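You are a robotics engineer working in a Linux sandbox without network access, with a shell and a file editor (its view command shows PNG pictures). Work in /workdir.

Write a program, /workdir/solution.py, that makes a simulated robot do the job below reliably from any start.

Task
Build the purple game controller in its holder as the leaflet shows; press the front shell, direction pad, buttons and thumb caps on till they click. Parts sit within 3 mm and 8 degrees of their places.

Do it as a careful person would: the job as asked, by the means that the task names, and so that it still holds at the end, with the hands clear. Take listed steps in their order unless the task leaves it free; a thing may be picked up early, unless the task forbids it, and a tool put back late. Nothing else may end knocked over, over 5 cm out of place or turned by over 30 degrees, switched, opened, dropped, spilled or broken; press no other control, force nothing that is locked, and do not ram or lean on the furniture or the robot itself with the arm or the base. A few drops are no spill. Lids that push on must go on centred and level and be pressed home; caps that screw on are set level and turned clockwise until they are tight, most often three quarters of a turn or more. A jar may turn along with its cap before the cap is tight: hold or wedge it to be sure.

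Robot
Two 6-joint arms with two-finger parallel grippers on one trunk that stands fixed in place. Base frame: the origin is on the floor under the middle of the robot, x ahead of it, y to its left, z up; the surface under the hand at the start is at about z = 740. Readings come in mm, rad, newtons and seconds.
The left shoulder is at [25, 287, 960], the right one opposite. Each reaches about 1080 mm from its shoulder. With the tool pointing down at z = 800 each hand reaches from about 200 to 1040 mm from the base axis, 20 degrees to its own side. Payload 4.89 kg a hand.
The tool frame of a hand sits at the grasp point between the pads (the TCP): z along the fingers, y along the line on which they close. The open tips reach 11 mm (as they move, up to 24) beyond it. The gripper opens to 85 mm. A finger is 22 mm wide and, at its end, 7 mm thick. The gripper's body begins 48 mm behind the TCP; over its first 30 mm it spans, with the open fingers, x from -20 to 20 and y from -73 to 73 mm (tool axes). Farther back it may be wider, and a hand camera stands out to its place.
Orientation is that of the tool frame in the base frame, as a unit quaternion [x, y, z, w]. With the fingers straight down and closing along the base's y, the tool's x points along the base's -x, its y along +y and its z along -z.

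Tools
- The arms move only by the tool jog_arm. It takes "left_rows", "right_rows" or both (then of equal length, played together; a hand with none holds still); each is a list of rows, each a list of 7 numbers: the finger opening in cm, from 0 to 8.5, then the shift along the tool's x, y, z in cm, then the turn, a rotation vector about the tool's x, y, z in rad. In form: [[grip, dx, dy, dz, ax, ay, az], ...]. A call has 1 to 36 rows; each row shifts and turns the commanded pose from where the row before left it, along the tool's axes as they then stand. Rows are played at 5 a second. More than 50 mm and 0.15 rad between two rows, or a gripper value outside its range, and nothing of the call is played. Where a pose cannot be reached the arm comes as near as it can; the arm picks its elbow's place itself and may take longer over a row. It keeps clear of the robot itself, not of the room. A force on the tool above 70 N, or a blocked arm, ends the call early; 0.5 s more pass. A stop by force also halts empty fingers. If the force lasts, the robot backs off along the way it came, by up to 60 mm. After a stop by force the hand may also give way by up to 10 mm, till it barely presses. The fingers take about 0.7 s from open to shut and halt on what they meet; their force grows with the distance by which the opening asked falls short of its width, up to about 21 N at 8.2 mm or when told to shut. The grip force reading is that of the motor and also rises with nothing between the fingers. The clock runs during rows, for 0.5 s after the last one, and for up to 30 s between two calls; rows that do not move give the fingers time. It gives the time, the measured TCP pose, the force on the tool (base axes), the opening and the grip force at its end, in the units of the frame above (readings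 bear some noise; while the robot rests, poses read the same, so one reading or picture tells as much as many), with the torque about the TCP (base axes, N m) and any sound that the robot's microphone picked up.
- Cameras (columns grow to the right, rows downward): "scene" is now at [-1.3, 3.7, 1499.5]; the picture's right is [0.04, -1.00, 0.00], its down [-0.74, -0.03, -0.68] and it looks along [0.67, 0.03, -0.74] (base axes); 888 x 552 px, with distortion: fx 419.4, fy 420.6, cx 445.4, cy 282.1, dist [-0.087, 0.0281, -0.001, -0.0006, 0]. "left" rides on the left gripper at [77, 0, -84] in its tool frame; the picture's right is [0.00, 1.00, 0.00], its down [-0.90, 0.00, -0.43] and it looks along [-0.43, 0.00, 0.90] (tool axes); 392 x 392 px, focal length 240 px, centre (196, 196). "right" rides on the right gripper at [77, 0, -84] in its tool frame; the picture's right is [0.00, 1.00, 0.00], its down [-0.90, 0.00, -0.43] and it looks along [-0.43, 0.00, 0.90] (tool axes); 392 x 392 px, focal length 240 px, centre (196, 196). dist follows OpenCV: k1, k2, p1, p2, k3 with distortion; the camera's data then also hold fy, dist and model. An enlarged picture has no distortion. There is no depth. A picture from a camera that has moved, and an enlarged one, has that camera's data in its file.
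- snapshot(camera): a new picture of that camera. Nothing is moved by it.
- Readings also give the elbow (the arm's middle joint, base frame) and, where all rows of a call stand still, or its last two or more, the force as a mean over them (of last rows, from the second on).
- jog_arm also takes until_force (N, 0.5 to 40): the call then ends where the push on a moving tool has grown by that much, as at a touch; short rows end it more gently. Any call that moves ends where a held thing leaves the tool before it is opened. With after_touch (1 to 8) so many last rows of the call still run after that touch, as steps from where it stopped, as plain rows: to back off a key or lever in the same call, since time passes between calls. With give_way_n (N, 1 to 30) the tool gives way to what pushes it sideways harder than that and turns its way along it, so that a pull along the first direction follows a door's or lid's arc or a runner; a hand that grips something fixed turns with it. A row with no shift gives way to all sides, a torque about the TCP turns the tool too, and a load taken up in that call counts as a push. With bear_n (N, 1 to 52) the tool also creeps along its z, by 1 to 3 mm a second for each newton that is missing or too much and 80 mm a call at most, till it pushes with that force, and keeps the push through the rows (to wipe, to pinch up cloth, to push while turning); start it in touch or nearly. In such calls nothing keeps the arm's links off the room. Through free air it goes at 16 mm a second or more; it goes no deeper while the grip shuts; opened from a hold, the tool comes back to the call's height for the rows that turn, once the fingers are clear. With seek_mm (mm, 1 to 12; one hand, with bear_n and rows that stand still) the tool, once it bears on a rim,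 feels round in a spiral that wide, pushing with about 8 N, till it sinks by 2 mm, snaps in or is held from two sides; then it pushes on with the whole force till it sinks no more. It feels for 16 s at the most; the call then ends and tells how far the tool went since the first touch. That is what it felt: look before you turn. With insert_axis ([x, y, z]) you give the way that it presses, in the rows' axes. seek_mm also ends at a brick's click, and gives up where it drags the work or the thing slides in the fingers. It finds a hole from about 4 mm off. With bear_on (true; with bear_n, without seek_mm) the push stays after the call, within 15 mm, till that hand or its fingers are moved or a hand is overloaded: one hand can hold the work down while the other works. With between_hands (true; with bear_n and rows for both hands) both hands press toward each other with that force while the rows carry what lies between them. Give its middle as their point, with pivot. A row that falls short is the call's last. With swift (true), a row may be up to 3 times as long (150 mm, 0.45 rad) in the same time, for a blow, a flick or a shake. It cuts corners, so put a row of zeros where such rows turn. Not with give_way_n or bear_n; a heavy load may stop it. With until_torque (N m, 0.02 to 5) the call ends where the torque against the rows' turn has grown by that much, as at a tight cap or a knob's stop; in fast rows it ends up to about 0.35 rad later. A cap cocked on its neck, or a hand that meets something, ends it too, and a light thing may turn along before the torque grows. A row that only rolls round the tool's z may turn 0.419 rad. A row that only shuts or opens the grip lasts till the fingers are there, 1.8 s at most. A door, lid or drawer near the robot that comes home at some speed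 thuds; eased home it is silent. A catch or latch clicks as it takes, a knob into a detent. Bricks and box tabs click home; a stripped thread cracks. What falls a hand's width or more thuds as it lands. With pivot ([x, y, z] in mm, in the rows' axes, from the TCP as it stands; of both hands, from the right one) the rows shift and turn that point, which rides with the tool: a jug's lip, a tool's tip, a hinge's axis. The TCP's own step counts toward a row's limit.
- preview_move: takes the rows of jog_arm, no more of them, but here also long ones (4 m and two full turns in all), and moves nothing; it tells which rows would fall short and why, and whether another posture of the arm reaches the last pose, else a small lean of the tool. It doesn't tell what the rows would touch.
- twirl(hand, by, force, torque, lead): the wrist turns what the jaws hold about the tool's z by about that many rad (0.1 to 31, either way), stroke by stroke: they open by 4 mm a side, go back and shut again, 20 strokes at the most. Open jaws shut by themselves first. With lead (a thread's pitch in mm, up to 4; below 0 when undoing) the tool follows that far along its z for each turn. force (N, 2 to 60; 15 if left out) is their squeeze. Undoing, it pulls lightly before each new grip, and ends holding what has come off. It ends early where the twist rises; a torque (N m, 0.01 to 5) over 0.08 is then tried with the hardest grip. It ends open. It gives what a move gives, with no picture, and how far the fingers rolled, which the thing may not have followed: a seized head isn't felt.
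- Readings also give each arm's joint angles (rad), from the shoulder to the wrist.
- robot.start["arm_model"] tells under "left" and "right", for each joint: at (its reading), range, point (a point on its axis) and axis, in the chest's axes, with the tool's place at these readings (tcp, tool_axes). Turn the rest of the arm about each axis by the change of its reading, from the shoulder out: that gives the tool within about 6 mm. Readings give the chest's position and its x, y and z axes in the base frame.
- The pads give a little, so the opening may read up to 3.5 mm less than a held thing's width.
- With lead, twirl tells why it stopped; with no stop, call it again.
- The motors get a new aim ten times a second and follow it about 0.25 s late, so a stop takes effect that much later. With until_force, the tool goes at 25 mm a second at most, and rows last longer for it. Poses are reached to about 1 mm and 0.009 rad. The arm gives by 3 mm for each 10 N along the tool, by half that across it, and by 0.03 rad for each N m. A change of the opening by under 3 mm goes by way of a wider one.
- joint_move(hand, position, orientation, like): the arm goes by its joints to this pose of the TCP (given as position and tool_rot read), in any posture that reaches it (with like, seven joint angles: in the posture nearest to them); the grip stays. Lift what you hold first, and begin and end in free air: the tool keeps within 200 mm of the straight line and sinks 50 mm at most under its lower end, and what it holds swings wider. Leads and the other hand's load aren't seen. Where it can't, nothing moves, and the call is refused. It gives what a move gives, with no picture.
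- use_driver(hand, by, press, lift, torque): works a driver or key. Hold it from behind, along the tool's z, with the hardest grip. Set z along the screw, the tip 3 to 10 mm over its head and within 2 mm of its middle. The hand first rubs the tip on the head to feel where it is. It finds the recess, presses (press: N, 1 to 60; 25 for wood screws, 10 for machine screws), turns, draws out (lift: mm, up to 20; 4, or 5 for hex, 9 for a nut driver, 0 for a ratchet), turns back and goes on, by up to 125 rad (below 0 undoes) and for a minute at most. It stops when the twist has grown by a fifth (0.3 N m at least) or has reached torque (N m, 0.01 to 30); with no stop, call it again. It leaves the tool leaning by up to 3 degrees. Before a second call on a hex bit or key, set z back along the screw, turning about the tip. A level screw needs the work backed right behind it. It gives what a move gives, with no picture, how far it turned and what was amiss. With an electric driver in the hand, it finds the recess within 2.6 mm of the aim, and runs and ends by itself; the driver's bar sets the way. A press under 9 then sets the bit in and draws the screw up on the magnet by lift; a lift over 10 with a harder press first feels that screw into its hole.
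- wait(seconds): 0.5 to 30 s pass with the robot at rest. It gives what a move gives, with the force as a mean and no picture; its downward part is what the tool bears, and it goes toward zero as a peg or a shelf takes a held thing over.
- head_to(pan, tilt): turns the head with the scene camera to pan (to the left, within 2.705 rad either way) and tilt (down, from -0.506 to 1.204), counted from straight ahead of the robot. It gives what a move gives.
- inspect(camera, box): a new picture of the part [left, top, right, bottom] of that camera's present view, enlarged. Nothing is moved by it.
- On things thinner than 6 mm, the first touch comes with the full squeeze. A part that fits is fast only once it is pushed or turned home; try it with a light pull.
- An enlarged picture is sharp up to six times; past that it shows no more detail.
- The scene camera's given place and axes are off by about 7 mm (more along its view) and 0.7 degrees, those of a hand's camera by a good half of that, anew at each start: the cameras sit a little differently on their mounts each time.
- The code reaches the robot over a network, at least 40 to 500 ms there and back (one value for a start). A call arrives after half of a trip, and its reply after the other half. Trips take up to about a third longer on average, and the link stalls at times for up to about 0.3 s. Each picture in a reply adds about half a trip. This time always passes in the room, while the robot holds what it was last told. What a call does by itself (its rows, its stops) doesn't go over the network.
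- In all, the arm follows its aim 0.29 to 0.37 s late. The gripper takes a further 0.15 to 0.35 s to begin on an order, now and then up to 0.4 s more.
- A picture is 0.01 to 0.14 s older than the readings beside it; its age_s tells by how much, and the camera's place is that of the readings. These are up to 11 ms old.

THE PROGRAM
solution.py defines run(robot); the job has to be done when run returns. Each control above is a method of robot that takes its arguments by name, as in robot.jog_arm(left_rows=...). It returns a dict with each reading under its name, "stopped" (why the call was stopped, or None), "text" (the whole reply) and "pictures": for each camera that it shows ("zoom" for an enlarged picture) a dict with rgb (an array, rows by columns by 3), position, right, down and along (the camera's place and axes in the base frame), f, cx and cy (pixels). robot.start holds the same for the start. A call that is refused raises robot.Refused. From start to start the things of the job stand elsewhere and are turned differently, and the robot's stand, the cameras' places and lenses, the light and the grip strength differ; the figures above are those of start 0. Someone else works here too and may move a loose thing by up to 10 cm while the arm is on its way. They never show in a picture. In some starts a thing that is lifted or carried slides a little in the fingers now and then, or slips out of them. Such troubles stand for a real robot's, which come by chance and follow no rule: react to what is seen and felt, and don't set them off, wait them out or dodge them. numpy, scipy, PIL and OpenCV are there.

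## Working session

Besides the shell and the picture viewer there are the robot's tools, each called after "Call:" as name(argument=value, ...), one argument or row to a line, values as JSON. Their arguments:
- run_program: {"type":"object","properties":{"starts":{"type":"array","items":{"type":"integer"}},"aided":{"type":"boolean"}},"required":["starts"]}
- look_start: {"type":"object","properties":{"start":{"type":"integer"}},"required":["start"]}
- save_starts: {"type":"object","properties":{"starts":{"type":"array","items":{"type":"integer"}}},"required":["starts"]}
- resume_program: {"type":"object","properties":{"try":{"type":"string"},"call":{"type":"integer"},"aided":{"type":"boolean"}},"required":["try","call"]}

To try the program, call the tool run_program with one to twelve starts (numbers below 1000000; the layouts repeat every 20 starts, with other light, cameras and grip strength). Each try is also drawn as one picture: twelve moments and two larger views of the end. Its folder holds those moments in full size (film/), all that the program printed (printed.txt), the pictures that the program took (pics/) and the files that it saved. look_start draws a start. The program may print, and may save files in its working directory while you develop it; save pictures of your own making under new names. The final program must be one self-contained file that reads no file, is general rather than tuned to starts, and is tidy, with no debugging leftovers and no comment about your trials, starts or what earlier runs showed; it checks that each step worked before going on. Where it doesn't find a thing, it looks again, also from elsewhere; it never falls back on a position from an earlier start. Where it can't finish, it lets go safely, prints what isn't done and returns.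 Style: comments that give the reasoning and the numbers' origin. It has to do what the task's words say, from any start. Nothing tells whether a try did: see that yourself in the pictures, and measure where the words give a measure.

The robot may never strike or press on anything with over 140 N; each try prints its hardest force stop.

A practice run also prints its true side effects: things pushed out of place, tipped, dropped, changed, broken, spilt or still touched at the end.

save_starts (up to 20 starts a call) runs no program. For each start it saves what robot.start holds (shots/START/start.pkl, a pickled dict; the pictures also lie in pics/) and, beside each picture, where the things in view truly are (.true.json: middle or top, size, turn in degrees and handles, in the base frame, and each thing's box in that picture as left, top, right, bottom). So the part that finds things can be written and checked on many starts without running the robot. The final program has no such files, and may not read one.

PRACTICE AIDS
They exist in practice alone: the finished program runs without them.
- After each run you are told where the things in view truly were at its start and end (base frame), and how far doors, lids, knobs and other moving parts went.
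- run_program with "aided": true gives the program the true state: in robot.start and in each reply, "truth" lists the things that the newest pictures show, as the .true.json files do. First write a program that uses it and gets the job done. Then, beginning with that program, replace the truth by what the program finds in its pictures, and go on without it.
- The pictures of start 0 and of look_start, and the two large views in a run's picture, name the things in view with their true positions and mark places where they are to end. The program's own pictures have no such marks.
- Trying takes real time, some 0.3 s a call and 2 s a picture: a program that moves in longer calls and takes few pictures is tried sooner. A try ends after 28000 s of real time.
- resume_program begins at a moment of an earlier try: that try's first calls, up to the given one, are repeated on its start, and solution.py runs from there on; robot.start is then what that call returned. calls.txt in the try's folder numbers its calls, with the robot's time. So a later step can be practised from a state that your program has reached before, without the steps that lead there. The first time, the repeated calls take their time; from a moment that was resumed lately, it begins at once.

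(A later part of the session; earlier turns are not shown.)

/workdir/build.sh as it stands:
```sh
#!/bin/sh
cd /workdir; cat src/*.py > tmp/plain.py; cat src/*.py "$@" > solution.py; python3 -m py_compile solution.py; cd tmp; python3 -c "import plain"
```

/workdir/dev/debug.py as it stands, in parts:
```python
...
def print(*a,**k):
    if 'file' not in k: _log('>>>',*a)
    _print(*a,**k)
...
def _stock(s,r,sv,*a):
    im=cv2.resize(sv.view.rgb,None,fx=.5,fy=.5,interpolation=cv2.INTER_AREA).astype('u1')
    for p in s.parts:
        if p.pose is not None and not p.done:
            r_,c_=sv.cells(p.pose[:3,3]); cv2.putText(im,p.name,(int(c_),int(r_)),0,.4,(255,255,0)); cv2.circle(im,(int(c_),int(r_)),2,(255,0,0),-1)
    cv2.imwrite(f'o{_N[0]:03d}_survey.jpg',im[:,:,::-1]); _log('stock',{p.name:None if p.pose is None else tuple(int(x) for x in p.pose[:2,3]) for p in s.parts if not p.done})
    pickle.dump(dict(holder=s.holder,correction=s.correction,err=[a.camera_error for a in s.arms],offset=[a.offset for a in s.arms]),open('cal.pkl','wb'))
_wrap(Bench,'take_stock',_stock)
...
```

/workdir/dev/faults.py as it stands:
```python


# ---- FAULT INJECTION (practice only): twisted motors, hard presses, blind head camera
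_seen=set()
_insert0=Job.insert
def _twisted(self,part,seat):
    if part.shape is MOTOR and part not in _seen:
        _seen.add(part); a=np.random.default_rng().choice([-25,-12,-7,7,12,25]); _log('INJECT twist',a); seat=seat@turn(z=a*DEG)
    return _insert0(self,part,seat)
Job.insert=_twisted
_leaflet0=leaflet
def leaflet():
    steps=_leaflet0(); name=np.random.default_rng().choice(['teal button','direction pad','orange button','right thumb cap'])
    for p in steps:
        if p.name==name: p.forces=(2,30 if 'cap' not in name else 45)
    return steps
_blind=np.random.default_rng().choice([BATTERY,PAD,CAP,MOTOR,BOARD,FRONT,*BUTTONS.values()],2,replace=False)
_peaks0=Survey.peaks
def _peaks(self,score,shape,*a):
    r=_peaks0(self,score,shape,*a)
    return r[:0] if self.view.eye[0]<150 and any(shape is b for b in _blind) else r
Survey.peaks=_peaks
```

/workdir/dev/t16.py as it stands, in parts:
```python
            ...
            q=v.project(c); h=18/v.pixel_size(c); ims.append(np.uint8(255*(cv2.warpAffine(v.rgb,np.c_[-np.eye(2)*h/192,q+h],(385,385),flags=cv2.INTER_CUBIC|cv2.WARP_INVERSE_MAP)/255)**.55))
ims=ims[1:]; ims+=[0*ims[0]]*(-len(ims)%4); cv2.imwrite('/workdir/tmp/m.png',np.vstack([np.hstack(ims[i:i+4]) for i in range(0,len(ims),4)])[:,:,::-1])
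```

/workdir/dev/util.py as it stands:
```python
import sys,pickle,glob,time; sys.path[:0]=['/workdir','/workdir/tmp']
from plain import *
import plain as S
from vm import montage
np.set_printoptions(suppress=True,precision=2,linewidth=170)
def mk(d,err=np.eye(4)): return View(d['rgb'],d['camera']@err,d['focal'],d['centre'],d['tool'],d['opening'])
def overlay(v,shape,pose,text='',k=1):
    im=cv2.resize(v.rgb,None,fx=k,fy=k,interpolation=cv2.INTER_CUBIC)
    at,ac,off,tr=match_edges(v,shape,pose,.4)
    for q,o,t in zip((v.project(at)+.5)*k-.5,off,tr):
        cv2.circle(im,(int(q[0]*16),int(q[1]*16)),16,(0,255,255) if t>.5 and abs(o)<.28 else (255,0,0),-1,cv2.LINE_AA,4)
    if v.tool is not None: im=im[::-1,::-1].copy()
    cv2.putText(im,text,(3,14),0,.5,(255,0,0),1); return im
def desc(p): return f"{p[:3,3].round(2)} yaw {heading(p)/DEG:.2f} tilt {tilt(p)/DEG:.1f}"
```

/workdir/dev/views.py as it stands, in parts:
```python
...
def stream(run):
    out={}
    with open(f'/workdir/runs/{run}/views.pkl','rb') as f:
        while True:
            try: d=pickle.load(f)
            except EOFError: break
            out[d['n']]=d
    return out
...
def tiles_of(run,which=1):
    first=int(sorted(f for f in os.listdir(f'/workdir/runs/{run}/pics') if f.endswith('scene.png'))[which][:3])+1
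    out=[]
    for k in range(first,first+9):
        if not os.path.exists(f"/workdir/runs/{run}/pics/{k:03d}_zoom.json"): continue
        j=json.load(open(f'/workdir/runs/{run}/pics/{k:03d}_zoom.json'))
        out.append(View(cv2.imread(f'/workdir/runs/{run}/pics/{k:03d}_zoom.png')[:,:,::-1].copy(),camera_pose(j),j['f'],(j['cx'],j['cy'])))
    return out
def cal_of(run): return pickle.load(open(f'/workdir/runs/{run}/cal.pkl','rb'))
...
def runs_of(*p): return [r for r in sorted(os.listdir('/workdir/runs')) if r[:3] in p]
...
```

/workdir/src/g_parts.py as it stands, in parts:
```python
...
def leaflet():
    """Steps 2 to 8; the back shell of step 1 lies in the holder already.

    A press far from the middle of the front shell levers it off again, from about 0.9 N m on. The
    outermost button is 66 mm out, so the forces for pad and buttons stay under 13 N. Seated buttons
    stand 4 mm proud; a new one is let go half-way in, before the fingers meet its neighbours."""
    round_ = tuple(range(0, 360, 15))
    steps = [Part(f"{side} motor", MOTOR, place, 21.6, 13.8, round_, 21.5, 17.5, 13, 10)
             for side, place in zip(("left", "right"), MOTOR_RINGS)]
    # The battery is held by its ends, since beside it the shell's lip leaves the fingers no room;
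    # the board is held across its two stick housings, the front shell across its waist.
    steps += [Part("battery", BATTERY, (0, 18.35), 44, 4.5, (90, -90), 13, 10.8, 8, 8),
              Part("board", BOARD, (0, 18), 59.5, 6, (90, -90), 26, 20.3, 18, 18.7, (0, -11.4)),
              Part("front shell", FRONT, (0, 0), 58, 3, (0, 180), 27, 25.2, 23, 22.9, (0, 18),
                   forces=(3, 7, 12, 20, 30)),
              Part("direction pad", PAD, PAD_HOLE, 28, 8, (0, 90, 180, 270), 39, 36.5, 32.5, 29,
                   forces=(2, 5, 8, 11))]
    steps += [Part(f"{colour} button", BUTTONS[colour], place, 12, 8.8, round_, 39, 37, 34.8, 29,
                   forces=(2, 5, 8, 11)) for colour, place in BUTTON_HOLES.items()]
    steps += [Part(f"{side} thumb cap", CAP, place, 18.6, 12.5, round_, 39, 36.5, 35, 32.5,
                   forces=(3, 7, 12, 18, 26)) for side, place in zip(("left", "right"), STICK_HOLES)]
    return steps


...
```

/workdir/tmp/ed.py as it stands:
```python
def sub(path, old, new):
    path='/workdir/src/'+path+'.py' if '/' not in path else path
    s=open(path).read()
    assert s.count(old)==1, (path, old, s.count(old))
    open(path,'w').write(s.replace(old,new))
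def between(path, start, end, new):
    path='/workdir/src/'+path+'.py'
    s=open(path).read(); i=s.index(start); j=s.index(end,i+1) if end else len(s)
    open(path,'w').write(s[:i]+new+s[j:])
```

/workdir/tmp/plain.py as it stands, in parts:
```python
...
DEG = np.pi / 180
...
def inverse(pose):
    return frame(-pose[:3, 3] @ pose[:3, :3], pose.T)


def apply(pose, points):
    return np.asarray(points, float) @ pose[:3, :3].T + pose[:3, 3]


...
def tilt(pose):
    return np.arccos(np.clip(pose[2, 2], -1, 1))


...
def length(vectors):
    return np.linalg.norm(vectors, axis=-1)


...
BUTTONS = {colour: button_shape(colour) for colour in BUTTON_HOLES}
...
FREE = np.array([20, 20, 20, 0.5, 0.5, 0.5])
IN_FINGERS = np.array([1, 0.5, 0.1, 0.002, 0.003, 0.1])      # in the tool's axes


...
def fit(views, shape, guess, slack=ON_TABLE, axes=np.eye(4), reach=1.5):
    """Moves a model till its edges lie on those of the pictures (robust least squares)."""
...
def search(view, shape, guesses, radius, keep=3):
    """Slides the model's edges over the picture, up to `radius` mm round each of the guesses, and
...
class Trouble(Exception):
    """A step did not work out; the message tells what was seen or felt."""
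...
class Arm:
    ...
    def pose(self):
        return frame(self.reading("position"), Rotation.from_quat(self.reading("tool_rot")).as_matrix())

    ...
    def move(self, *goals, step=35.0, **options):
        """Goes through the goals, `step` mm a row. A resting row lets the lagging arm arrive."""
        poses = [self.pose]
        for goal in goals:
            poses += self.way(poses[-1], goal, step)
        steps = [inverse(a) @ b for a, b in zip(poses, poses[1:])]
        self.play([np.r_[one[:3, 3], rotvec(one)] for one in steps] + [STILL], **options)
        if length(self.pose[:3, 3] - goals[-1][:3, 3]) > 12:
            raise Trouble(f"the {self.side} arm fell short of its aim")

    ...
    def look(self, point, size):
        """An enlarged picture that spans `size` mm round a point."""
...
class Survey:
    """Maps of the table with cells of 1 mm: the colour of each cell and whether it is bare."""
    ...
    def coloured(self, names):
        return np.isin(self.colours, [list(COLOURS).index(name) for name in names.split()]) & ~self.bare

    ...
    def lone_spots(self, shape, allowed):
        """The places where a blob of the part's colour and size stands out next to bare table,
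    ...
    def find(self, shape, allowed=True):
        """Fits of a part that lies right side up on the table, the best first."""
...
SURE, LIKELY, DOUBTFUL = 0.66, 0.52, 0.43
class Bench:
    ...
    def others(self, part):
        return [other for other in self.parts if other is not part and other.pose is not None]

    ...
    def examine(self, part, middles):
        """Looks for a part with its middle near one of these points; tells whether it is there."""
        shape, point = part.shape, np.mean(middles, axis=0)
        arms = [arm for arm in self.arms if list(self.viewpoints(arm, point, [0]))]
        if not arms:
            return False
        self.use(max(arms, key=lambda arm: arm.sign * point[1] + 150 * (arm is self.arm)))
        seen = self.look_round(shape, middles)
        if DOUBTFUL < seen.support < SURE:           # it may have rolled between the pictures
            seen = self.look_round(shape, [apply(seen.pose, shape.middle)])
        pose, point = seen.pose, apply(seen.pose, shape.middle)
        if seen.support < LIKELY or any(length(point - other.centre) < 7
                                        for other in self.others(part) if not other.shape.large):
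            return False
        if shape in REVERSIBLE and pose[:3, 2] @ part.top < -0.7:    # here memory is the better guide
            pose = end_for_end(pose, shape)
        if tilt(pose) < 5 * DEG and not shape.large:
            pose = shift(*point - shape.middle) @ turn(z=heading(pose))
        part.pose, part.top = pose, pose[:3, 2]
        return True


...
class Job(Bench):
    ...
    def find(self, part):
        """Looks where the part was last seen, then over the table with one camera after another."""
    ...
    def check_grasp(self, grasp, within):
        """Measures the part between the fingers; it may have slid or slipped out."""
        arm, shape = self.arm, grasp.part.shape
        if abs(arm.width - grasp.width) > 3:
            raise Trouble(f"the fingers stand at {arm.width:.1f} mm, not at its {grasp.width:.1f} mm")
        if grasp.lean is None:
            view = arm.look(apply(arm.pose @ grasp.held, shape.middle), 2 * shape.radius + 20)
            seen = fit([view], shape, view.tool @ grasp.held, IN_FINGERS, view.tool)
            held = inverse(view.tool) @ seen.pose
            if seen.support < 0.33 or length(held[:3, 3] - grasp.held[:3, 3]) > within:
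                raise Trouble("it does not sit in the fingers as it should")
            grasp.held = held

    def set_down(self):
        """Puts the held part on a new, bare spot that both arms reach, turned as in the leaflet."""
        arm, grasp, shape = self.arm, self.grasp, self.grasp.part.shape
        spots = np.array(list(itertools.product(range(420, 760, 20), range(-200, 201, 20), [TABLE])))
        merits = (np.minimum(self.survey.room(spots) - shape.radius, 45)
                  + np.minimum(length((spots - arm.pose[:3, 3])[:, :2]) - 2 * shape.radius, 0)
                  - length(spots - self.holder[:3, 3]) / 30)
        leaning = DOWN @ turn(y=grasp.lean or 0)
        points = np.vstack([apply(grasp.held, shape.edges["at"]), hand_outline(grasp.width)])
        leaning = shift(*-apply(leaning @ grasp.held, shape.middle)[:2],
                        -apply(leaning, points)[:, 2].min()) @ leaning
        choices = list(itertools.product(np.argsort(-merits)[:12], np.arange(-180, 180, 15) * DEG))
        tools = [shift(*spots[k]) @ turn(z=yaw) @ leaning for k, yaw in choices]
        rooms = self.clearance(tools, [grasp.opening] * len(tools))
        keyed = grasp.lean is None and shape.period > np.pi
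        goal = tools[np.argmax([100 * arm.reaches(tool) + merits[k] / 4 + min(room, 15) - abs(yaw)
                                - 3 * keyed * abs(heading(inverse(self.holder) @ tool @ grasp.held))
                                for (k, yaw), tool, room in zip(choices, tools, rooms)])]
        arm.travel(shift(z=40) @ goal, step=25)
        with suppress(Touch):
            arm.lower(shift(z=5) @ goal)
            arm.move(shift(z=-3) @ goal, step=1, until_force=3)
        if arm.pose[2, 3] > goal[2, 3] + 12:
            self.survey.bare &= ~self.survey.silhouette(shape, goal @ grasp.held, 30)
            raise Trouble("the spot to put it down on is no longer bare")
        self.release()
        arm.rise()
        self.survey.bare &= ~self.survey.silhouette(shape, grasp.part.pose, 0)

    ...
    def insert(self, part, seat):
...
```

```bash
cd /workdir/dev; cat > t23.py <<'E'
from views import *
from collections import Counter
C={}
for r in runs_of(*sys.argv[1:]):
    part=None; cur=[]
    for l in open(f'/workdir/runs/{r}/log.txt'):
        m=re.search(r'\] plan (.*) (left|right) yaw',l)
        if m: part=m.group(1); side=m.group(2)
        if 'check_grasp0' in l: cur=[]
        m=re.search(r'\] bear ([34]) \[([^\]]*)\] yaw ([-\d.]+)',l)
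        if m and cur is not None: cur.append((int(m.group(1)),*np.array(m.group(2).split(),float).round(1).tolist()))
        if '] release' in l and cur:
            n=sum(c[0]==3 for c in cur); C.setdefault(part.split()[-1],Counter())[n]+=1
            if n>2 or n>1 and part=='board': print(r,part,side,[c[1:] for c in cur][:8])
            cur=None
for k,c in C.items(): print(k,sorted(c.items()))
E
python3 t23.py 019 020 024 026
```

```text
019_start55 board right [(-0.2, 18.2, 20.0), (-0.2, 18.3, 19.9), (-0.0, 18.9, 19.8), (-0.1, 19.0, 19.6)]
020_start65 battery left [(-0.3, 18.5, 12.6), (0.1, 17.7, 12.6), (-0.2, 19.2, 8.4)]
020_start70 orange button left [(49.3, 36.6, 38.8), (49.4, 36.4, 38.6), (49.7, 37.5, 38.6), (48.6, 37.2, 38.5), (49.9, 36.7, 38.7), (49.1, 35.8, 38.6), (49.4, 38.0, 38.6), (48.6, 36.6, 38.6)]
020_start70 left thumb cap left [(-22.9, 6.4, 37.8), (-22.9, 6.4, 37.8), (-23.1, 6.7, 38.1), (-23.0, 6.8, 38.0), (-23.0, 7.5, 37.8), (-23.0, 7.5, 37.8), (-23.5, 6.8, 38.0), (-23.5, 6.8, 38.0)]
020_start70 left thumb cap right [(-23.2, 6.9, 38.9), (-23.2, 6.5, 38.9), (-23.1, 7.2, 38.9), (-23.9, 7.1, 38.8), (-22.2, 7.1, 39.0), (-23.0, 5.5, 39.1), (-23.3, 8.0, 38.7), (-24.0, 5.8, 39.0)]
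020_start70 left thumb cap right [(-23.1, 6.8, 38.7), (-23.0, 5.9, 38.8), (-23.0, 7.3, 38.6), (-23.9, 6.8, 38.5), (-22.5, 6.6, 38.5), (-23.5, 6.0, 38.4), (-23.0, 7.6, 38.6), (-23.6, 5.5, 38.7)]
020_start70 left thumb cap right [(-22.9, 6.5, 38.8), (-23.1, 6.8, 38.8), (-23.0, 7.1, 38.9), (-23.9, 6.7, 38.8), (-22.1, 6.6, 38.7), (-23.0, 5.9, 38.7), (-22.9, 7.9, 38.6), (-23.7, 6.2, 38.6)]
020_start70 left thumb cap right [(-22.8, 6.2, 39.0), (-23.0, 6.1, 38.9), (-23.2, 7.5, 38.9), (-23.1, 6.5, 39.0), (-21.9, 6.8, 39.0), (-23.1, 5.8, 38.9), (-23.1, 7.9, 38.7), (-23.8, 6.2, 38.9)]
020_start70 left thumb cap right [(-23.2, 6.7, 38.6), (-23.2, 6.4, 38.9), (-23.1, 7.2, 38.5), (-23.8, 6.8, 38.8), (-22.2, 6.7, 38.7), (-22.5, 5.4, 38.8), (-22.8, 8.0, 38.6), (-23.6, 5.9, 38.6)]
020_start70 left thumb cap right [(-23.5, 6.4, 38.6), (-22.9, 6.1, 38.9), (-23.2, 7.1, 38.9), (-23.4, 6.9, 38.9), (-22.3, 6.6, 38.5), (-23.4, 5.5, 38.8), (-23.1, 7.8, 38.8), (-23.9, 6.1, 38.5)]
020_start70 left thumb cap right [(-22.9, 6.7, 38.9), (-22.9, 6.6, 38.7), (-23.0, 7.6, 38.5), (-23.4, 7.0, 38.8), (-22.5, 6.8, 38.7), (-22.8, 5.6, 38.7), (-23.1, 8.0, 38.7), (-23.9, 6.1, 38.6)]
020_start70 left thumb cap right [(-23.1, 6.8, 38.6), (-23.2, 6.4, 38.8), (-23.2, 7.3, 38.6), (-23.6, 6.9, 38.8), (-22.5, 6.6, 38.6), (-23.1, 6.0, 38.8), (-23.0, 7.5, 38.7), (-23.9, 6.0, 38.8)]
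020_start70 left thumb cap right [(-23.1, 6.8, 38.7), (-23.0, 6.0, 38.7), (-23.0, 7.0, 38.6), (-23.9, 6.4, 38.7), (-22.3, 6.7, 38.8), (-22.9, 5.6, 39.0), (-23.2, 8.0, 38.7), (-23.7, 6.1, 38.8)]
020_start70 right thumb cap right [(23.2, 7.0, 37.8), (23.2, 7.0, 37.8), (23.1, 6.2, 37.7), (23.1, 6.2, 37.7), (23.2, 7.2, 37.6), (23.1, 7.3, 37.6), (22.4, 6.5, 37.8), (22.4, 6.5, 37.8)]
020_start70 right thumb cap right [(22.9, 6.5, 38.6), (23.1, 6.2, 38.6), (23.0, 7.3, 38.4), (22.2, 6.7, 38.6), (23.7, 6.7, 38.6), (23.0, 5.4, 38.7), (22.9, 7.5, 38.6), (22.2, 6.0, 38.7)]
020_start70 right thumb cap right [(23.1, 6.4, 38.8), (22.7, 5.8, 38.9), (23.0, 7.2, 38.8), (22.1, 6.8, 39.0), (23.9, 6.6, 34.5)]
026_start38 board left [(-0.2, 18.3, 20.2), (-0.1, 18.4, 20.2), (-0.4, 17.4, 19.6)]
026_start51 board left [(0.5, 18.6, 28.2), (-0.1, 18.9, 28.2), (0.0, 17.4, 28.7), (1.1, 18.0, 27.4), (-0.6, 18.2, 27.8), (0.6, 18.9, 22.6), (0.6, 19.0, 22.5), (0.5, 17.0, 28.0)]
026_start51 board right [(0.2, 18.0, 25.6), (-0.0, 17.5, 25.4), (-0.0, 18.7, 21.3), (-0.2, 18.8, 21.0), (-0.1, 18.5, 23.3), (-0.1, 18.3, 22.6), (0.5, 18.6, 22.2), (0.6, 18.1, 19.6)]
motor [(1, 43)]
battery [(1, 16), (2, 4), (3, 1)]
board [(1, 18), (2, 2), (5, 1), (11, 1)]
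shell [(1, 21)]
pad [(1, 20), (2, 1)]
button [(1, 98), (11, 1)]
cap [(1, 34), (5, 1), (11, 12)]
```

```bash
cd /workdir; python3 - <<'E'
import sys; sys.path.insert(0,'tmp')
from ed import *
sub('c_vision',"IN_FINGERS = np.array([1, 0.5, 0.1, 0.002, 0.003, 0.1])      # in the tool's axes\n","IN_FINGERS = np.array([1, 0.5, 0.1, 0.002, 0.003, 0.1])      # these two in the tool's axes\nSWUNG = np.array([3, 0.5, 3, 0.01, 0.2, 0.1])\n")
between('i_job','        if grasp.lean is None:\n            view = arm.look(apply(arm.pose @ grasp.held','    def set_down','''        if grasp.lean is not None:
            return
        view = arm.look(apply(arm.pose @ grasp.held, shape.middle), 2 * shape.radius + 20)
        guess = view.tool @ grasp.held
        seen = fit([view], shape, guess, IN_FINGERS, view.tool)
        if shape.large:              # it is wide enough to show its swing on the pads to 0.3 degrees
            swung = fit([view], shape, guess, SWUNG, view.tool, reach=2.5)
            seen = swung if tilt(inverse(guess) @ swung.pose) > 2.5 * DEG else seen
        slide = inverse(guess) @ seen.pose
        if seen.support < 0.33 or length(slide[:3, 3]) + 20 * tilt(slide) > within:
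            raise Trouble("it does not sit in the fingers as it should")
        grasp.held = grasp.held @ slide

''')
sub('g_parts','26, 20.3, 18, 18.7','26, 21.7, 18, 18.7')
sub('d_arm','''        if length(self.pose[:3, 3] - goals[-1][:3, 3]) > 12:
''','''        if length(self.pose[:3, 3] - goals[-1][:3, 3]) > 20:     # a press of 30 N takes up 13 mm
''')
sub('h_bench','''        if seen.support < LIKELY or any(length(point - other.centre) < 7
                                        for other in self.others(part) if not other.shape.large):
            return False
''','''        # With all attitudes to choose from, a false fit gets up to 0.53; that is a last resort.
        taken = any(length(point - other.centre) < 7 for other in self.others(part) if not other.shape.large)
        if taken or seen.support < 0.59 - 0.04 * part.missed:
            return False
''')
sub('/workdir/dev/faults.py','''_peaks0=''','''_press0=Job.press
def _press(self,part,*a):
    try: return _press0(self,part,*a)
    finally:
        if len(part.forces)==2: part.forces=(2,5,8,11)
Job.press=_press
_peaks0=''')
E
./build.sh dev/debug.py dev/faults.py; cd dev; python3 - <<'E'
from views import *
r='026_start51'; cal=cal_of(r)
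n=len([f for f in os.listdir(f'/workdir/runs/{r}/pics') if f.endswith('scene.png')])
for k in range(1,n):
    t=tiles_of(r,k)
    if len(t)==9:
        sv=Survey(t,cal['correction']); print(k,[(f.pose[:2,3].round(0),round(f.support,2)) for f in sv.find(BUTTONS['white'])[:3]])
S=stream(r); ims=[]
for last in (364,424,530):
    sv=Survey([mk(S[k]) for k in range(last-8,last+1)]); print(last,[(f.pose[:2,3].round(0),round(f.support,2)) for f in sv.find(BUTTONS['white'])[:3]], sv.lone_spots(BUTTONS['white'],True)[:,:2].round(0).tolist()[:30])
    im=cv2.resize(sv.view.rgb,None,fx=.5,fy=.5,interpolation=cv2.INTER_AREA).astype('u1'); im2=im.copy(); im2[sv.coloured('white')]=(255,0,0); im2[sv.bare]//=2
    ims.append(np.hstack([im,im2]))
cv2.imwrite('/workdir/tmp/m.png',ims[0][:,:,::-1])
E
```

```text
1 [(array([669., 253.]), np.float64(0.44)), (array([731., 150.]), np.float64(0.43)), (array([819., 190.]), np.float64(0.34))]
2 [(array([669., 253.]), np.float64(0.43)), (array([731., 150.]), np.float64(0.43)), (array([ 827., -220.]), np.float64(0.32))]
3 [(array([534.,  -2.]), np.float64(0.63)), (array([669., 253.]), np.float64(0.45)), (array([731., 150.]), np.float64(0.43))]
4 [(array([534.,  -2.]), np.float64(0.62)), (array([669., 253.]), np.float64(0.44)), (array([731., 150.]), np.float64(0.43))]
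5 [(array([534.,  -2.]), np.float64(0.65)), (array([731., 150.]), np.float64(0.44)), (array([669., 253.]), np.float64(0.43))]
6 [(array([534.,  -2.]), np.float64(0.67)), (array([669., 253.]), np.float64(0.45)), (array([731., 150.]), np.float64(0.42))]
7 [(array([669., 253.]), np.float64(0.44)), (array([731., 150.]), np.float64(0.43)), (array([822., 190.]), np.float64(0.32))]
364 [(array([821., 192.]), np.float64(0.38)), (array([723., 148.]), np.float64(0.38)), (array([659., 250.]), np.float64(0.36))] [[533.0, -4.0], [726.0, 146.0], [662.0, 250.0], [833.0, 464.0], [1007.0, 363.0], [830.0, -192.0], [593.0, -91.0], [975.0, 215.0], [824.0, 38.0], [703.0, -91.0], [705.0, 92.0], [925.0, 363.0], [822.0, 57.0], [821.0, 189.0], [824.0, -47.0], [830.0, -222.0]]
424 [(array([724., 148.]), np.float64(0.37)), (array([666., 249.]), np.float64(0.37)), (array([966., 212.]), np.float64(0.34))] [[533.0, -4.0], [726.0, 145.0], [662.0, 249.0], [862.0, -249.0], [829.0, -196.0], [989.0, 362.0], [833.0, 467.0], [705.0, -91.0], [593.0, -91.0], [971.0, 213.0], [826.0, 39.0], [923.0, 363.0], [705.0, 91.0], [824.0, 189.0], [830.0, -221.0], [825.0, 59.0], [709.0, -79.0], [826.0, -52.0]]
530 [(array([724., 148.]), np.float64(0.42)), (array([532.,  -6.]), np.float64(0.36)), (array([659., 249.]), np.float64(0.35))] [[533.0, -4.0], [726.0, 146.0], [662.0, 250.0], [829.0, -197.0], [862.0, -250.0], [833.0, 461.0], [995.0, 362.0], [593.0, -91.0], [704.0, -91.0], [972.0, 213.0], [826.0, 39.0], [926.0, 364.0], [831.0, -221.0], [705.0, 92.0], [824.0, 189.0], [825.0, 59.0], [826.0, -53.0]]
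```

View /workdir/tmp/m.png

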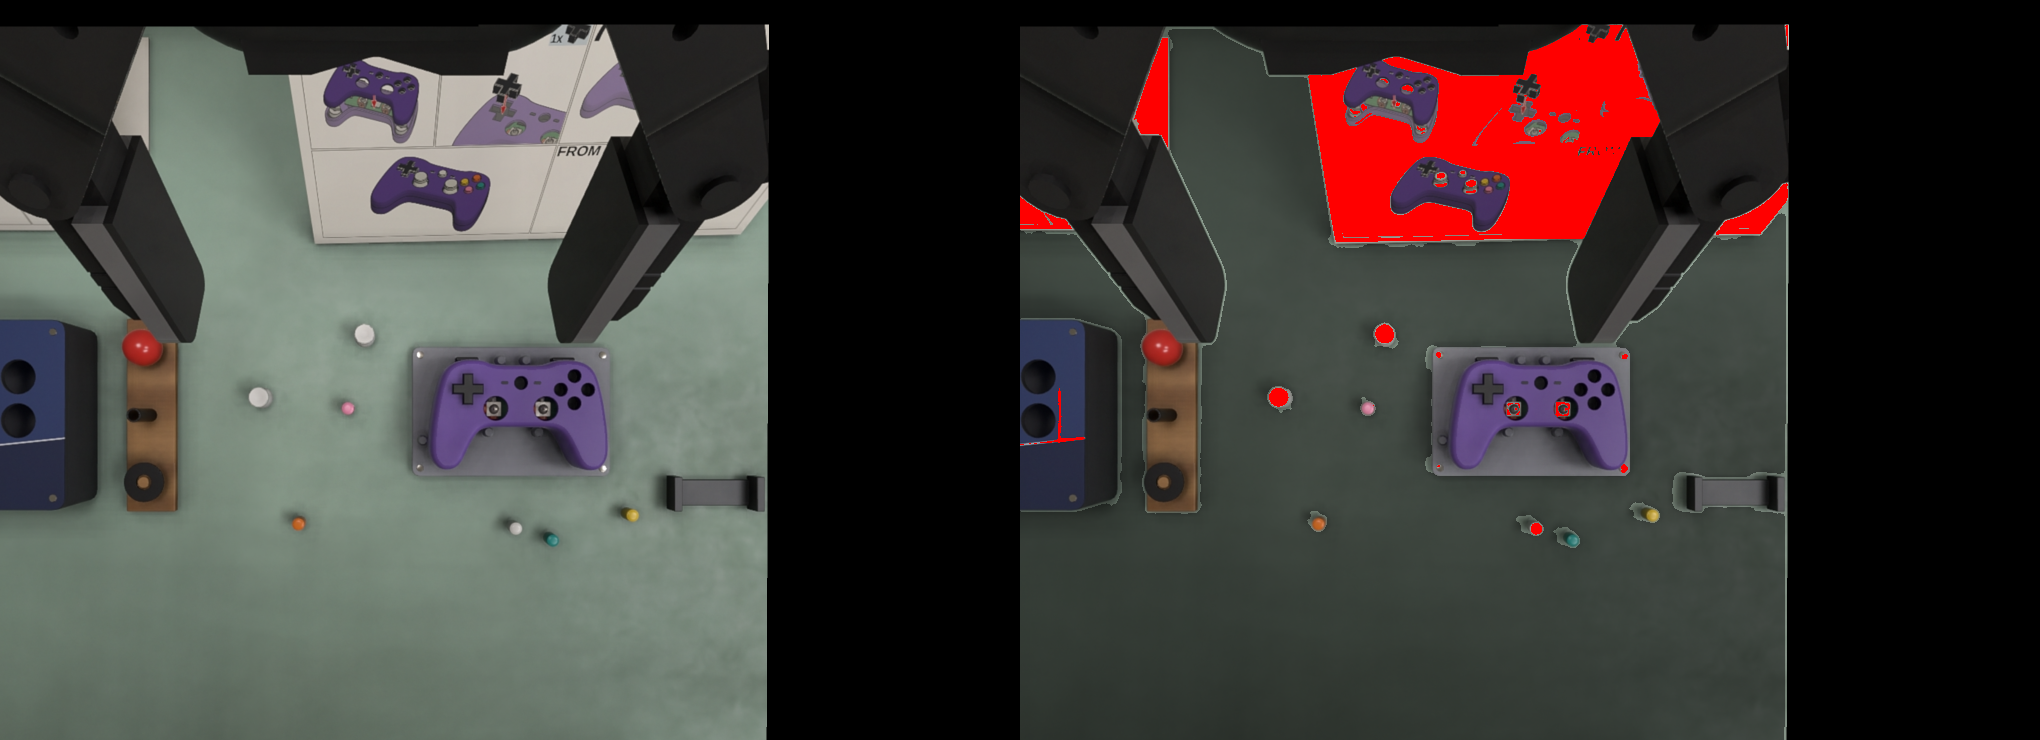

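Call:
run_program(
  starts=[54,49,51],
  aided=true,
)

```text
start 54: the program ran to its end; ended at 611 s after 420 calls; force stops 0; side effects: none; picture: runs/027_start54/film.png
truly, at the start (base frame, mm): rumble motor middle [598.0, -198.0, 752.0], turned -112.0 degrees; rumble motor middle [554.0, 227.0, 752.0], turned 85.0 degrees; battery pack middle [838.0, 175.0, 744.0], turned -22.0 degrees; stick board middle [413.0, -212.0, 759.0], turned -11.0 degrees; purple front shell middle [682.0, -290.0, 748.0], turned -88.0 degrees; white thumb cap middle [756.0, -31.0, 749.0], turned -86.0 degrees; white thumb cap middle [699.0, 84.0, 749.0], turned -98.0 degrees; direction pad middle [482.0, -3.0, 747.0], turned 116.0 degrees; orange face button middle [688.0, 191.0, 747.0], turned -45.0 degrees; teal face button middle [543.0, -102.0, 747.0], turned -62.0 degrees; pink face button middle [578.0, 87.0, 747.0], turned -68.0 degrees; yellow face button middle [532.0, -186.0, 747.0], turned -86.0 degrees; white face button middle [540.0, -49.0, 747.0], turned -93.0 degrees; dust washer middle [581.0, 305.0, 761.0], turned -90.0 degrees; shaft cover middle [645.0, 305.0, 764.0], turned -90.0 degrees; peg stand middle [645.0, 305.0, 751.0], turned -90.0 degrees
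truly, at the end (base frame, mm): rumble motor middle [616.0, 15.0, 762.0], turned -89.0 degrees; rumble motor middle [616.0, -115.0, 762.0], turned -90.0 degrees; battery pack middle [664.0, -50.0, 752.0], turned -90.0 degrees; stick board middle [663.0, -50.0, 769.0], turned -90.0 degrees; purple front shell middle [646.0, -50.0, 771.0], turned -90.0 degrees; white thumb cap middle [652.0, -27.0, 782.0], turned -84.0 degrees; white thumb cap middle [652.0, -73.0, 782.0], turned -51.0 degrees; direction pad middle [669.0, -1.0, 776.0], turned 90.0 degrees; orange face button middle [682.0, -99.0, 776.0], turned -43.0 degrees; teal face button middle [669.0, -111.0, 776.0], turned -62.0 degrees; pink face button middle [657.0, -99.0, 776.0], turned -75.0 degrees; yellow face button middle [669.0, -86.0, 776.0], turned -84.0 degrees; white face button middle [675.0, -50.0, 776.0], turned -94.0 degrees; arcade stick case middle [645.0, 490.0, 783.0], turned -90.0 degrees; dust washer middle [581.0, 305.0, 761.0], turned -90.0 degrees; shaft cover middle [645.0, 305.0, 764.0], turned -90.0 degrees
finding the holder: done
left motor: done
right motor: it does not sit in the fingers as it should
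right motor: done
battery: done
board: done
front shell: done
direction pad: done
white button: done
yellow button: done
pink button: done
teal button: done
orange button: done
left thumb cap: done
right thumb cap: done
making sure that nothing has come off: done
taking the hands away: done

start 49: the program ran to its end; ended at 657 s after 383 calls; force stops 0; side effects: none; picture: runs/027_start49/film.png
truly, at the start (base frame, mm): rumble motor middle [756.0, 182.0, 752.0], turned -117.0 degrees; rumble motor middle [422.0, 173.0, 752.0], turned 74.0 degrees; battery pack middle [817.0, 264.0, 744.0], turned -130.0 degrees; stick board middle [485.0, -273.0, 750.0], turned 32.0 degrees; purple front shell middle [730.0, -171.0, 748.0], turned -109.0 degrees; white thumb cap middle [688.0, 199.0, 749.0], turned -97.0 degrees; white thumb cap middle [671.0, 262.0, 749.0], turned -75.0 degrees; direction pad middle [532.0, 141.0, 747.0], turned -95.0 degrees; orange face button middle [567.0, 262.0, 747.0], turned -100.0 degrees; teal face button middle [511.0, 42.0, 747.0], turned 59.0 degrees; pink face button middle [512.0, 84.0, 747.0], turned -87.0 degrees; yellow face button middle [501.0, -40.0, 747.0], turned -64.0 degrees; white face button middle [546.0, 47.0, 747.0], turned -85.0 degrees; ball top middle [709.0, 405.0, 764.0], turned -90.0 degrees; shaft cover middle [645.0, 405.0, 764.0], turned -90.0 degrees; peg stand middle [645.0, 405.0, 751.0], turned -90.0 degrees
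truly, at the end (base frame, mm): rumble motor middle [616.0, -14.0, 762.0], turned -90.0 degrees; battery pack middle [663.0, 51.0, 752.0], turned -90.0 degrees; stick board middle [664.0, 51.0, 769.0], turned -90.0 degrees; purple front shell middle [646.0, 51.0, 771.0], turned -90.0 degrees; white thumb cap middle [653.0, 74.0, 782.0], turned -100.0 degrees; white thumb cap middle [652.0, 28.0, 782.0], turned -75.0 degrees; direction pad middle [670.0, 99.0, 776.0], turned -90.0 degrees; orange face button middle [682.0, 1.0, 776.0], turned -107.0 degrees; teal face button middle [669.0, -11.0, 776.0], turned 27.0 degrees; pink face button middle [657.0, 2.0, 776.0], turned -47.0 degrees; yellow face button middle [669.0, 14.0, 776.0], turned -69.0 degrees; white face button middle [676.0, 50.0, 776.0], turned -81.0 degrees; dust washer middle [581.0, 405.0, 761.0], turned -90.0 degrees; arcade stick case middle [645.0, 590.0, 783.0], turned -90.0 degrees; shaft cover middle [645.0, 405.0, 764.0], turned -90.0 degrees; peg stand middle [645.0, 405.0, 751.0], turned -90.0 degrees
finding the holder: done
left motor: done
right motor: done
battery: done
board: done
front shell: done
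direction pad: done
white button: done
yellow button: done
pink button: done
teal button: done
orange button: done
left thumb cap: done
right thumb cap: done
making sure that nothing has come off: done
taking the hands away: done

start 51: the program ran to its end; ended at 641 s after 398 calls; force stops 0; side effects: none; picture: runs/027_start51/film.png
truly, at the start (base frame, mm): rumble motor middle [394.0, 180.0, 752.0], turned -133.0 degrees; rumble motor middle [735.0, 199.0, 752.0], turned 124.0 degrees; battery pack middle [438.0, 37.0, 744.0], turned 27.0 degrees; stick board middle [523.0, 46.0, 758.0], turned 121.0 degrees; purple front shell middle [689.0, -215.0, 748.0], turned 75.0 degrees; white thumb cap middle [723.0, 145.0, 749.0], turned -71.0 degrees; white thumb cap middle [662.0, 247.0, 749.0], turned 65.0 degrees; direction pad middle [536.0, 146.0, 747.0], turned -102.0 degrees; orange face button middle [539.0, 209.0, 747.0], turned 39.0 degrees; teal face button middle [524.0, -39.0, 747.0], turned -85.0 degrees; pink face button middle [652.0, 161.0, 747.0], turned -102.0 degrees; yellow face button middle [548.0, -116.0, 747.0], turned -86.0 degrees; ball top middle [709.0, 355.0, 764.0], turned -90.0 degrees; shaft cover middle [645.0, 355.0, 764.0], turned -90.0 degrees; peg stand middle [645.0, 355.0, 751.0], turned -90.0 degrees; dust washer middle [581.0, 355.0, 761.0], turned -90.0 degrees
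truly, at the end (base frame, mm): rumble motor middle [617.0, -64.0, 762.0], turned -90.0 degrees; stick board middle [663.0, 1.0, 769.0], turned -90.0 degrees; purple front shell middle [646.0, 1.0, 771.0], turned -90.0 degrees; white thumb cap middle [652.0, 24.0, 782.0], turned -73.0 degrees; white thumb cap middle [652.0, -22.0, 782.0], turned 67.0 degrees; direction pad middle [669.0, 50.0, 776.0], turned -90.0 degrees; teal face button middle [669.0, -61.0, 776.0], turned -82.0 degrees; pink face button middle [657.0, -48.0, 776.0], turned -106.0 degrees; yellow face button middle [669.0, -36.0, 776.0], turned -142.0 degrees; white face button middle [675.0, 1.0, 776.0], turned -135.0 degrees; arcade stick case middle [645.0, 540.0, 783.0], turned -90.0 degrees; dust washer middle [581.0, 355.0, 761.0], turned -90.0 degrees; shaft cover middle [645.0, 355.0, 764.0], turned -90.0 degrees; peg stand middle [645.0, 355.0, 751.0], turned -90.0 degrees; yellow cloth middle [735.0, -588.0, 758.0], its own corners [[666.0, -526.0, 741.0], [718.0, -600.0, 741.0], [754.0, -719.0, 743.0], [805.0, -479.0, 741.0]], 33% lying open; ball top middle [709.0, 355.0, 764.0], turned -90.0 degrees
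finding the holder: done
left motor: done
right motor: done
battery: done
board: done
front shell: done
direction pad: done
white button: done
yellow button: done
pink button: done
teal button: done
orange button: done
left thumb cap: done
right thumb cap: the left arm fell short of its aim
right thumb cap: done
making sure that nothing has come off: done
taking the hands away: done
```

```bash
cd /workdir; for s in 54 49 51; do echo == $s; grep -B3 -A14 "HEARD.*pop" runs/027_start$s/log.txt | grep -E "HEARD|bear|>>>" | cut -c1-120; done; tail -22 runs/027_start51/log.txt | cut -c1-130; grep -B4 "does not sit" runs/027_start54/log.txt | cut -c1-130
```

```text
== 54
[197 302.9] HEARD snap
[197 302.9] bear 2 [-49.17  23.84  43.09] yaw 90.0 tilt 0.2 [0.5 0.4 2.3]
[198 304.6] HEARD pop
[198 304.6] bear 30 [-49.27  24.04  42.79] yaw 90.0 tilt 0.2 [-7.4 -5.  28.3]
[199 306.0] >>> direction pad: done
[205 317.5] HEARD snap
[205 317.5] bear 3 [-0.15 12.49 38.82] yaw 0.1 tilt 0.1 [ 0.2 -0.5  2.5]
[206 319.3] bear 7 [-0.22 12.52 38.82] yaw 0.1 tilt 0.1 [-2.4 -1.2  6. ]
== 49
[173 308.3] HEARD snap
[173 308.3] bear 2 [-48.92  24.17  43.19] yaw 89.8 tilt 0.4 [ 0.2 -0.2  0.7]
[174 310.3] HEARD pop
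[174 310.3] bear 30 [-49.16  24.37  42.79] yaw 89.9 tilt 0.2 [-7.6 -5.5 31.2]
[175 311.9] >>> direction pad: done
[181 324.8] HEARD snap
[181 324.8] bear 3 [ 0.21 12.01 39.26] yaw 0.1 tilt 0.1 [-0.6 -0.3  2.6]
[182 326.9] bear 7 [ 0.21 12.01 39.26] yaw 0.1 tilt 0.1 [-1.7 -0.5  7.1]
[199 354.9] bear 3 [-0.37 30.35 34.67] yaw 89.8 tilt 0.0 [ 0.  -0.3 -0.5]
[206 368.1] HEARD snap
== 51
[361 577.7] bear 7 [-22.19   7.18  52.49] yaw 90.1 tilt 0.1 [-0.8  0.2  8.5]
[362 579.6] HEARD snap
[362 579.6] bear 12 [-22.79   6.93  51.59] yaw 90.1 tilt 0.1 [-3.6  2.  13. ]
[363 581.1] >>> left thumb cap: done
[364 582.4] plan right thumb cap left yaw 0 room [43.02] 
[366 585.2] measure locate 0.89 [661.76 247.13 740.  ] yaw -0.0 tilt 0.0
[366 585.2] plan right thumb cap left yaw -0 room [45.02] 
[371 592.2] check_grasp3 fit 0.84 d(tool) [-0.53  0.04  0.  ] [-0.  0.  0.]
[374 598.6] check_grasp0 fit 0.82 d(tool) [-0.01 -0.03  0.  ] [ 0.  0. -0.]
[375 598.6] check_holder fit 0.66 d(tool) [0.27 0.05 0.  ] [ 0.  0. -0.]
[375 598.6] check_holder locate 0.66 d(tool) [0.28 0.04 0.  ] [ 0. -0. -0.]
[380 607.0] bear 3 [23.04  6.62 35.09] yaw 90.0 tilt 0.0 [-0.1 -0.6 -0.1]
[380 607.0] release [650.66 -22.22 775.2 ] yaw -0.0 tilt 0.0 [-0.1 -0.6 -0.1]
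[387 619.7] bear 2 [22.96  6.79 52.79] yaw 90.0 tilt 0.1 [-0.1  0.5  2.7]
[388 621.6] HEARD snap
[388 621.6] bear 45 [23.61  7.24 51.  ] yaw 89.9 tilt 0.3 [-9.3  4.2 44.4]
[389 623.1] >>> right thumb cap: the left arm fell short of its aim
[395 633.5] bear 2 [22.66  6.64 51.79] yaw 90.0 tilt 0.3 [-0.6  0.9  2.5]
[396 635.4] bear 5 [22.66  6.64 51.69] yaw 90.0 tilt 0.3 [-2.2  0.2  6.3]
[397 636.9] >>> right thumb cap: done
[397 636.9] >>> making sure that nothing has come off: done
[398 640.6] >>> taking the hands away: done
[71 109.6] plan right motor left yaw -64 room [10.79] 
[76 116.1] check_grasp3 fit 0.83 d(tool) [-0.05 -0.12 -0.  ] [-0.  -0.   0.4]
[77 118.3] INJECT twist 7
[79 124.6] check_grasp0 fit 0.69 d(tool) [ 1.59 -0.12  0.02] [-0. -0. -2.]
[79 124.6] >>> right motor: it does not sit in the fingers as it should
```

View /workdir/runs/027_start51/film.png

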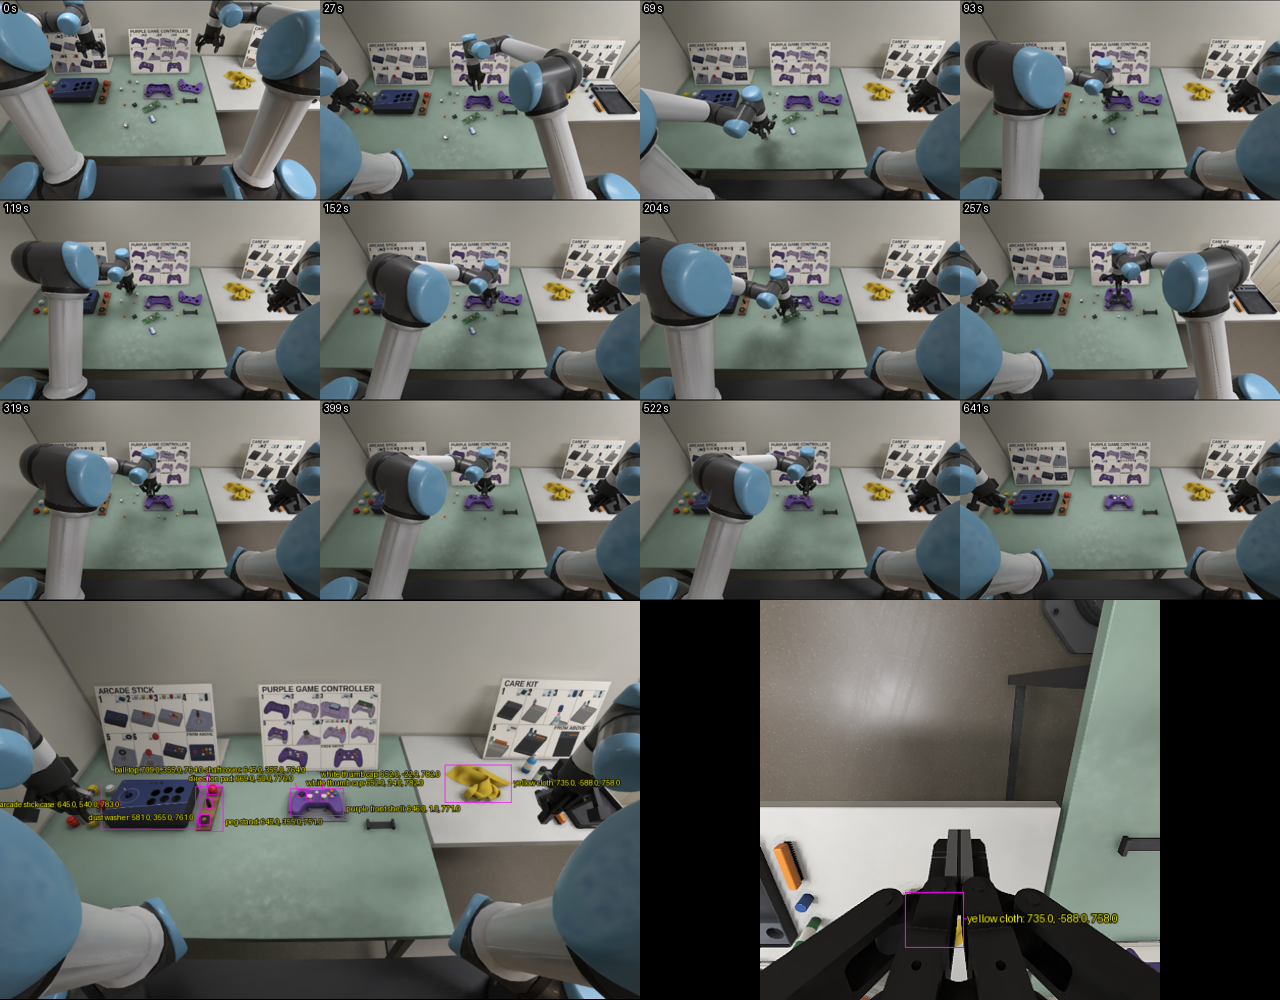

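```bash
cd /workdir; cp -r src tmp/src_v2c; python3 - <<'E'
import cv2,numpy as np,glob
im=cv2.imread(sorted(glob.glob('runs/027_start51/film/*.png'))[-1])
c=cv2.resize(im[165:245,270:370],None,fx=4.9,fy=4.9,interpolation=cv2.INTER_CUBIC)
o=cv2.imread(sorted(glob.glob('runs/027_start51/o*check_holder_fit.jpg'))[-1])
o=cv2.resize(o,(392,392))
cv2.imwrite('tmp/m.png',np.hstack([c[:392],o]))
E
awk '/teal button: done/{f=1} /left thumb cap/{f=0} f' runs/027_start51/log.txt | cut -c1-120
```

```text
[312 499.3] >>> teal button: done
[312 499.3] plan orange button left yaw 0 room [20.82] 
[314 502.6] measure locate 0.94 [538.42 209.19 740.  ] yaw -0.0 tilt 0.0
[314 502.6] plan orange button left yaw -0 room [19.82] 
[319 509.5] check_grasp3 fit 0.80 d(tool) [-0.21 -0.26  0.  ] [-0. -0.  0.]
[322 516.0] check_grasp0 fit 0.80 d(tool) [-0.04 -0.06  0.  ] [-0. -0.  0.]
[323 516.0] check_holder fit 0.81 d(tool) [-0.02 -0.18 -0.  ] [-0.  -0.   0.1]
[328 524.7] bear 3 [48.87 37.05 34.11] yaw 90.0 tilt 0.0 [0.2 0.2 0.5]
[328 524.7] release [680.9  -48.32 774.2 ] yaw -0.0 tilt 0.0 [0.2 0.2 0.5]
[335 537.0] HEARD snap
[335 537.0] bear 2 [48.9  36.4  43.02] yaw 90.0 tilt 0.1 [0.3 1.  2.4]
[336 538.9] bear 5 [48.9  36.5  42.92] yaw 90.0 tilt 0.1 [-0.2 -0.3  5.1]
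[337 540.3] >>> orange button: done
```

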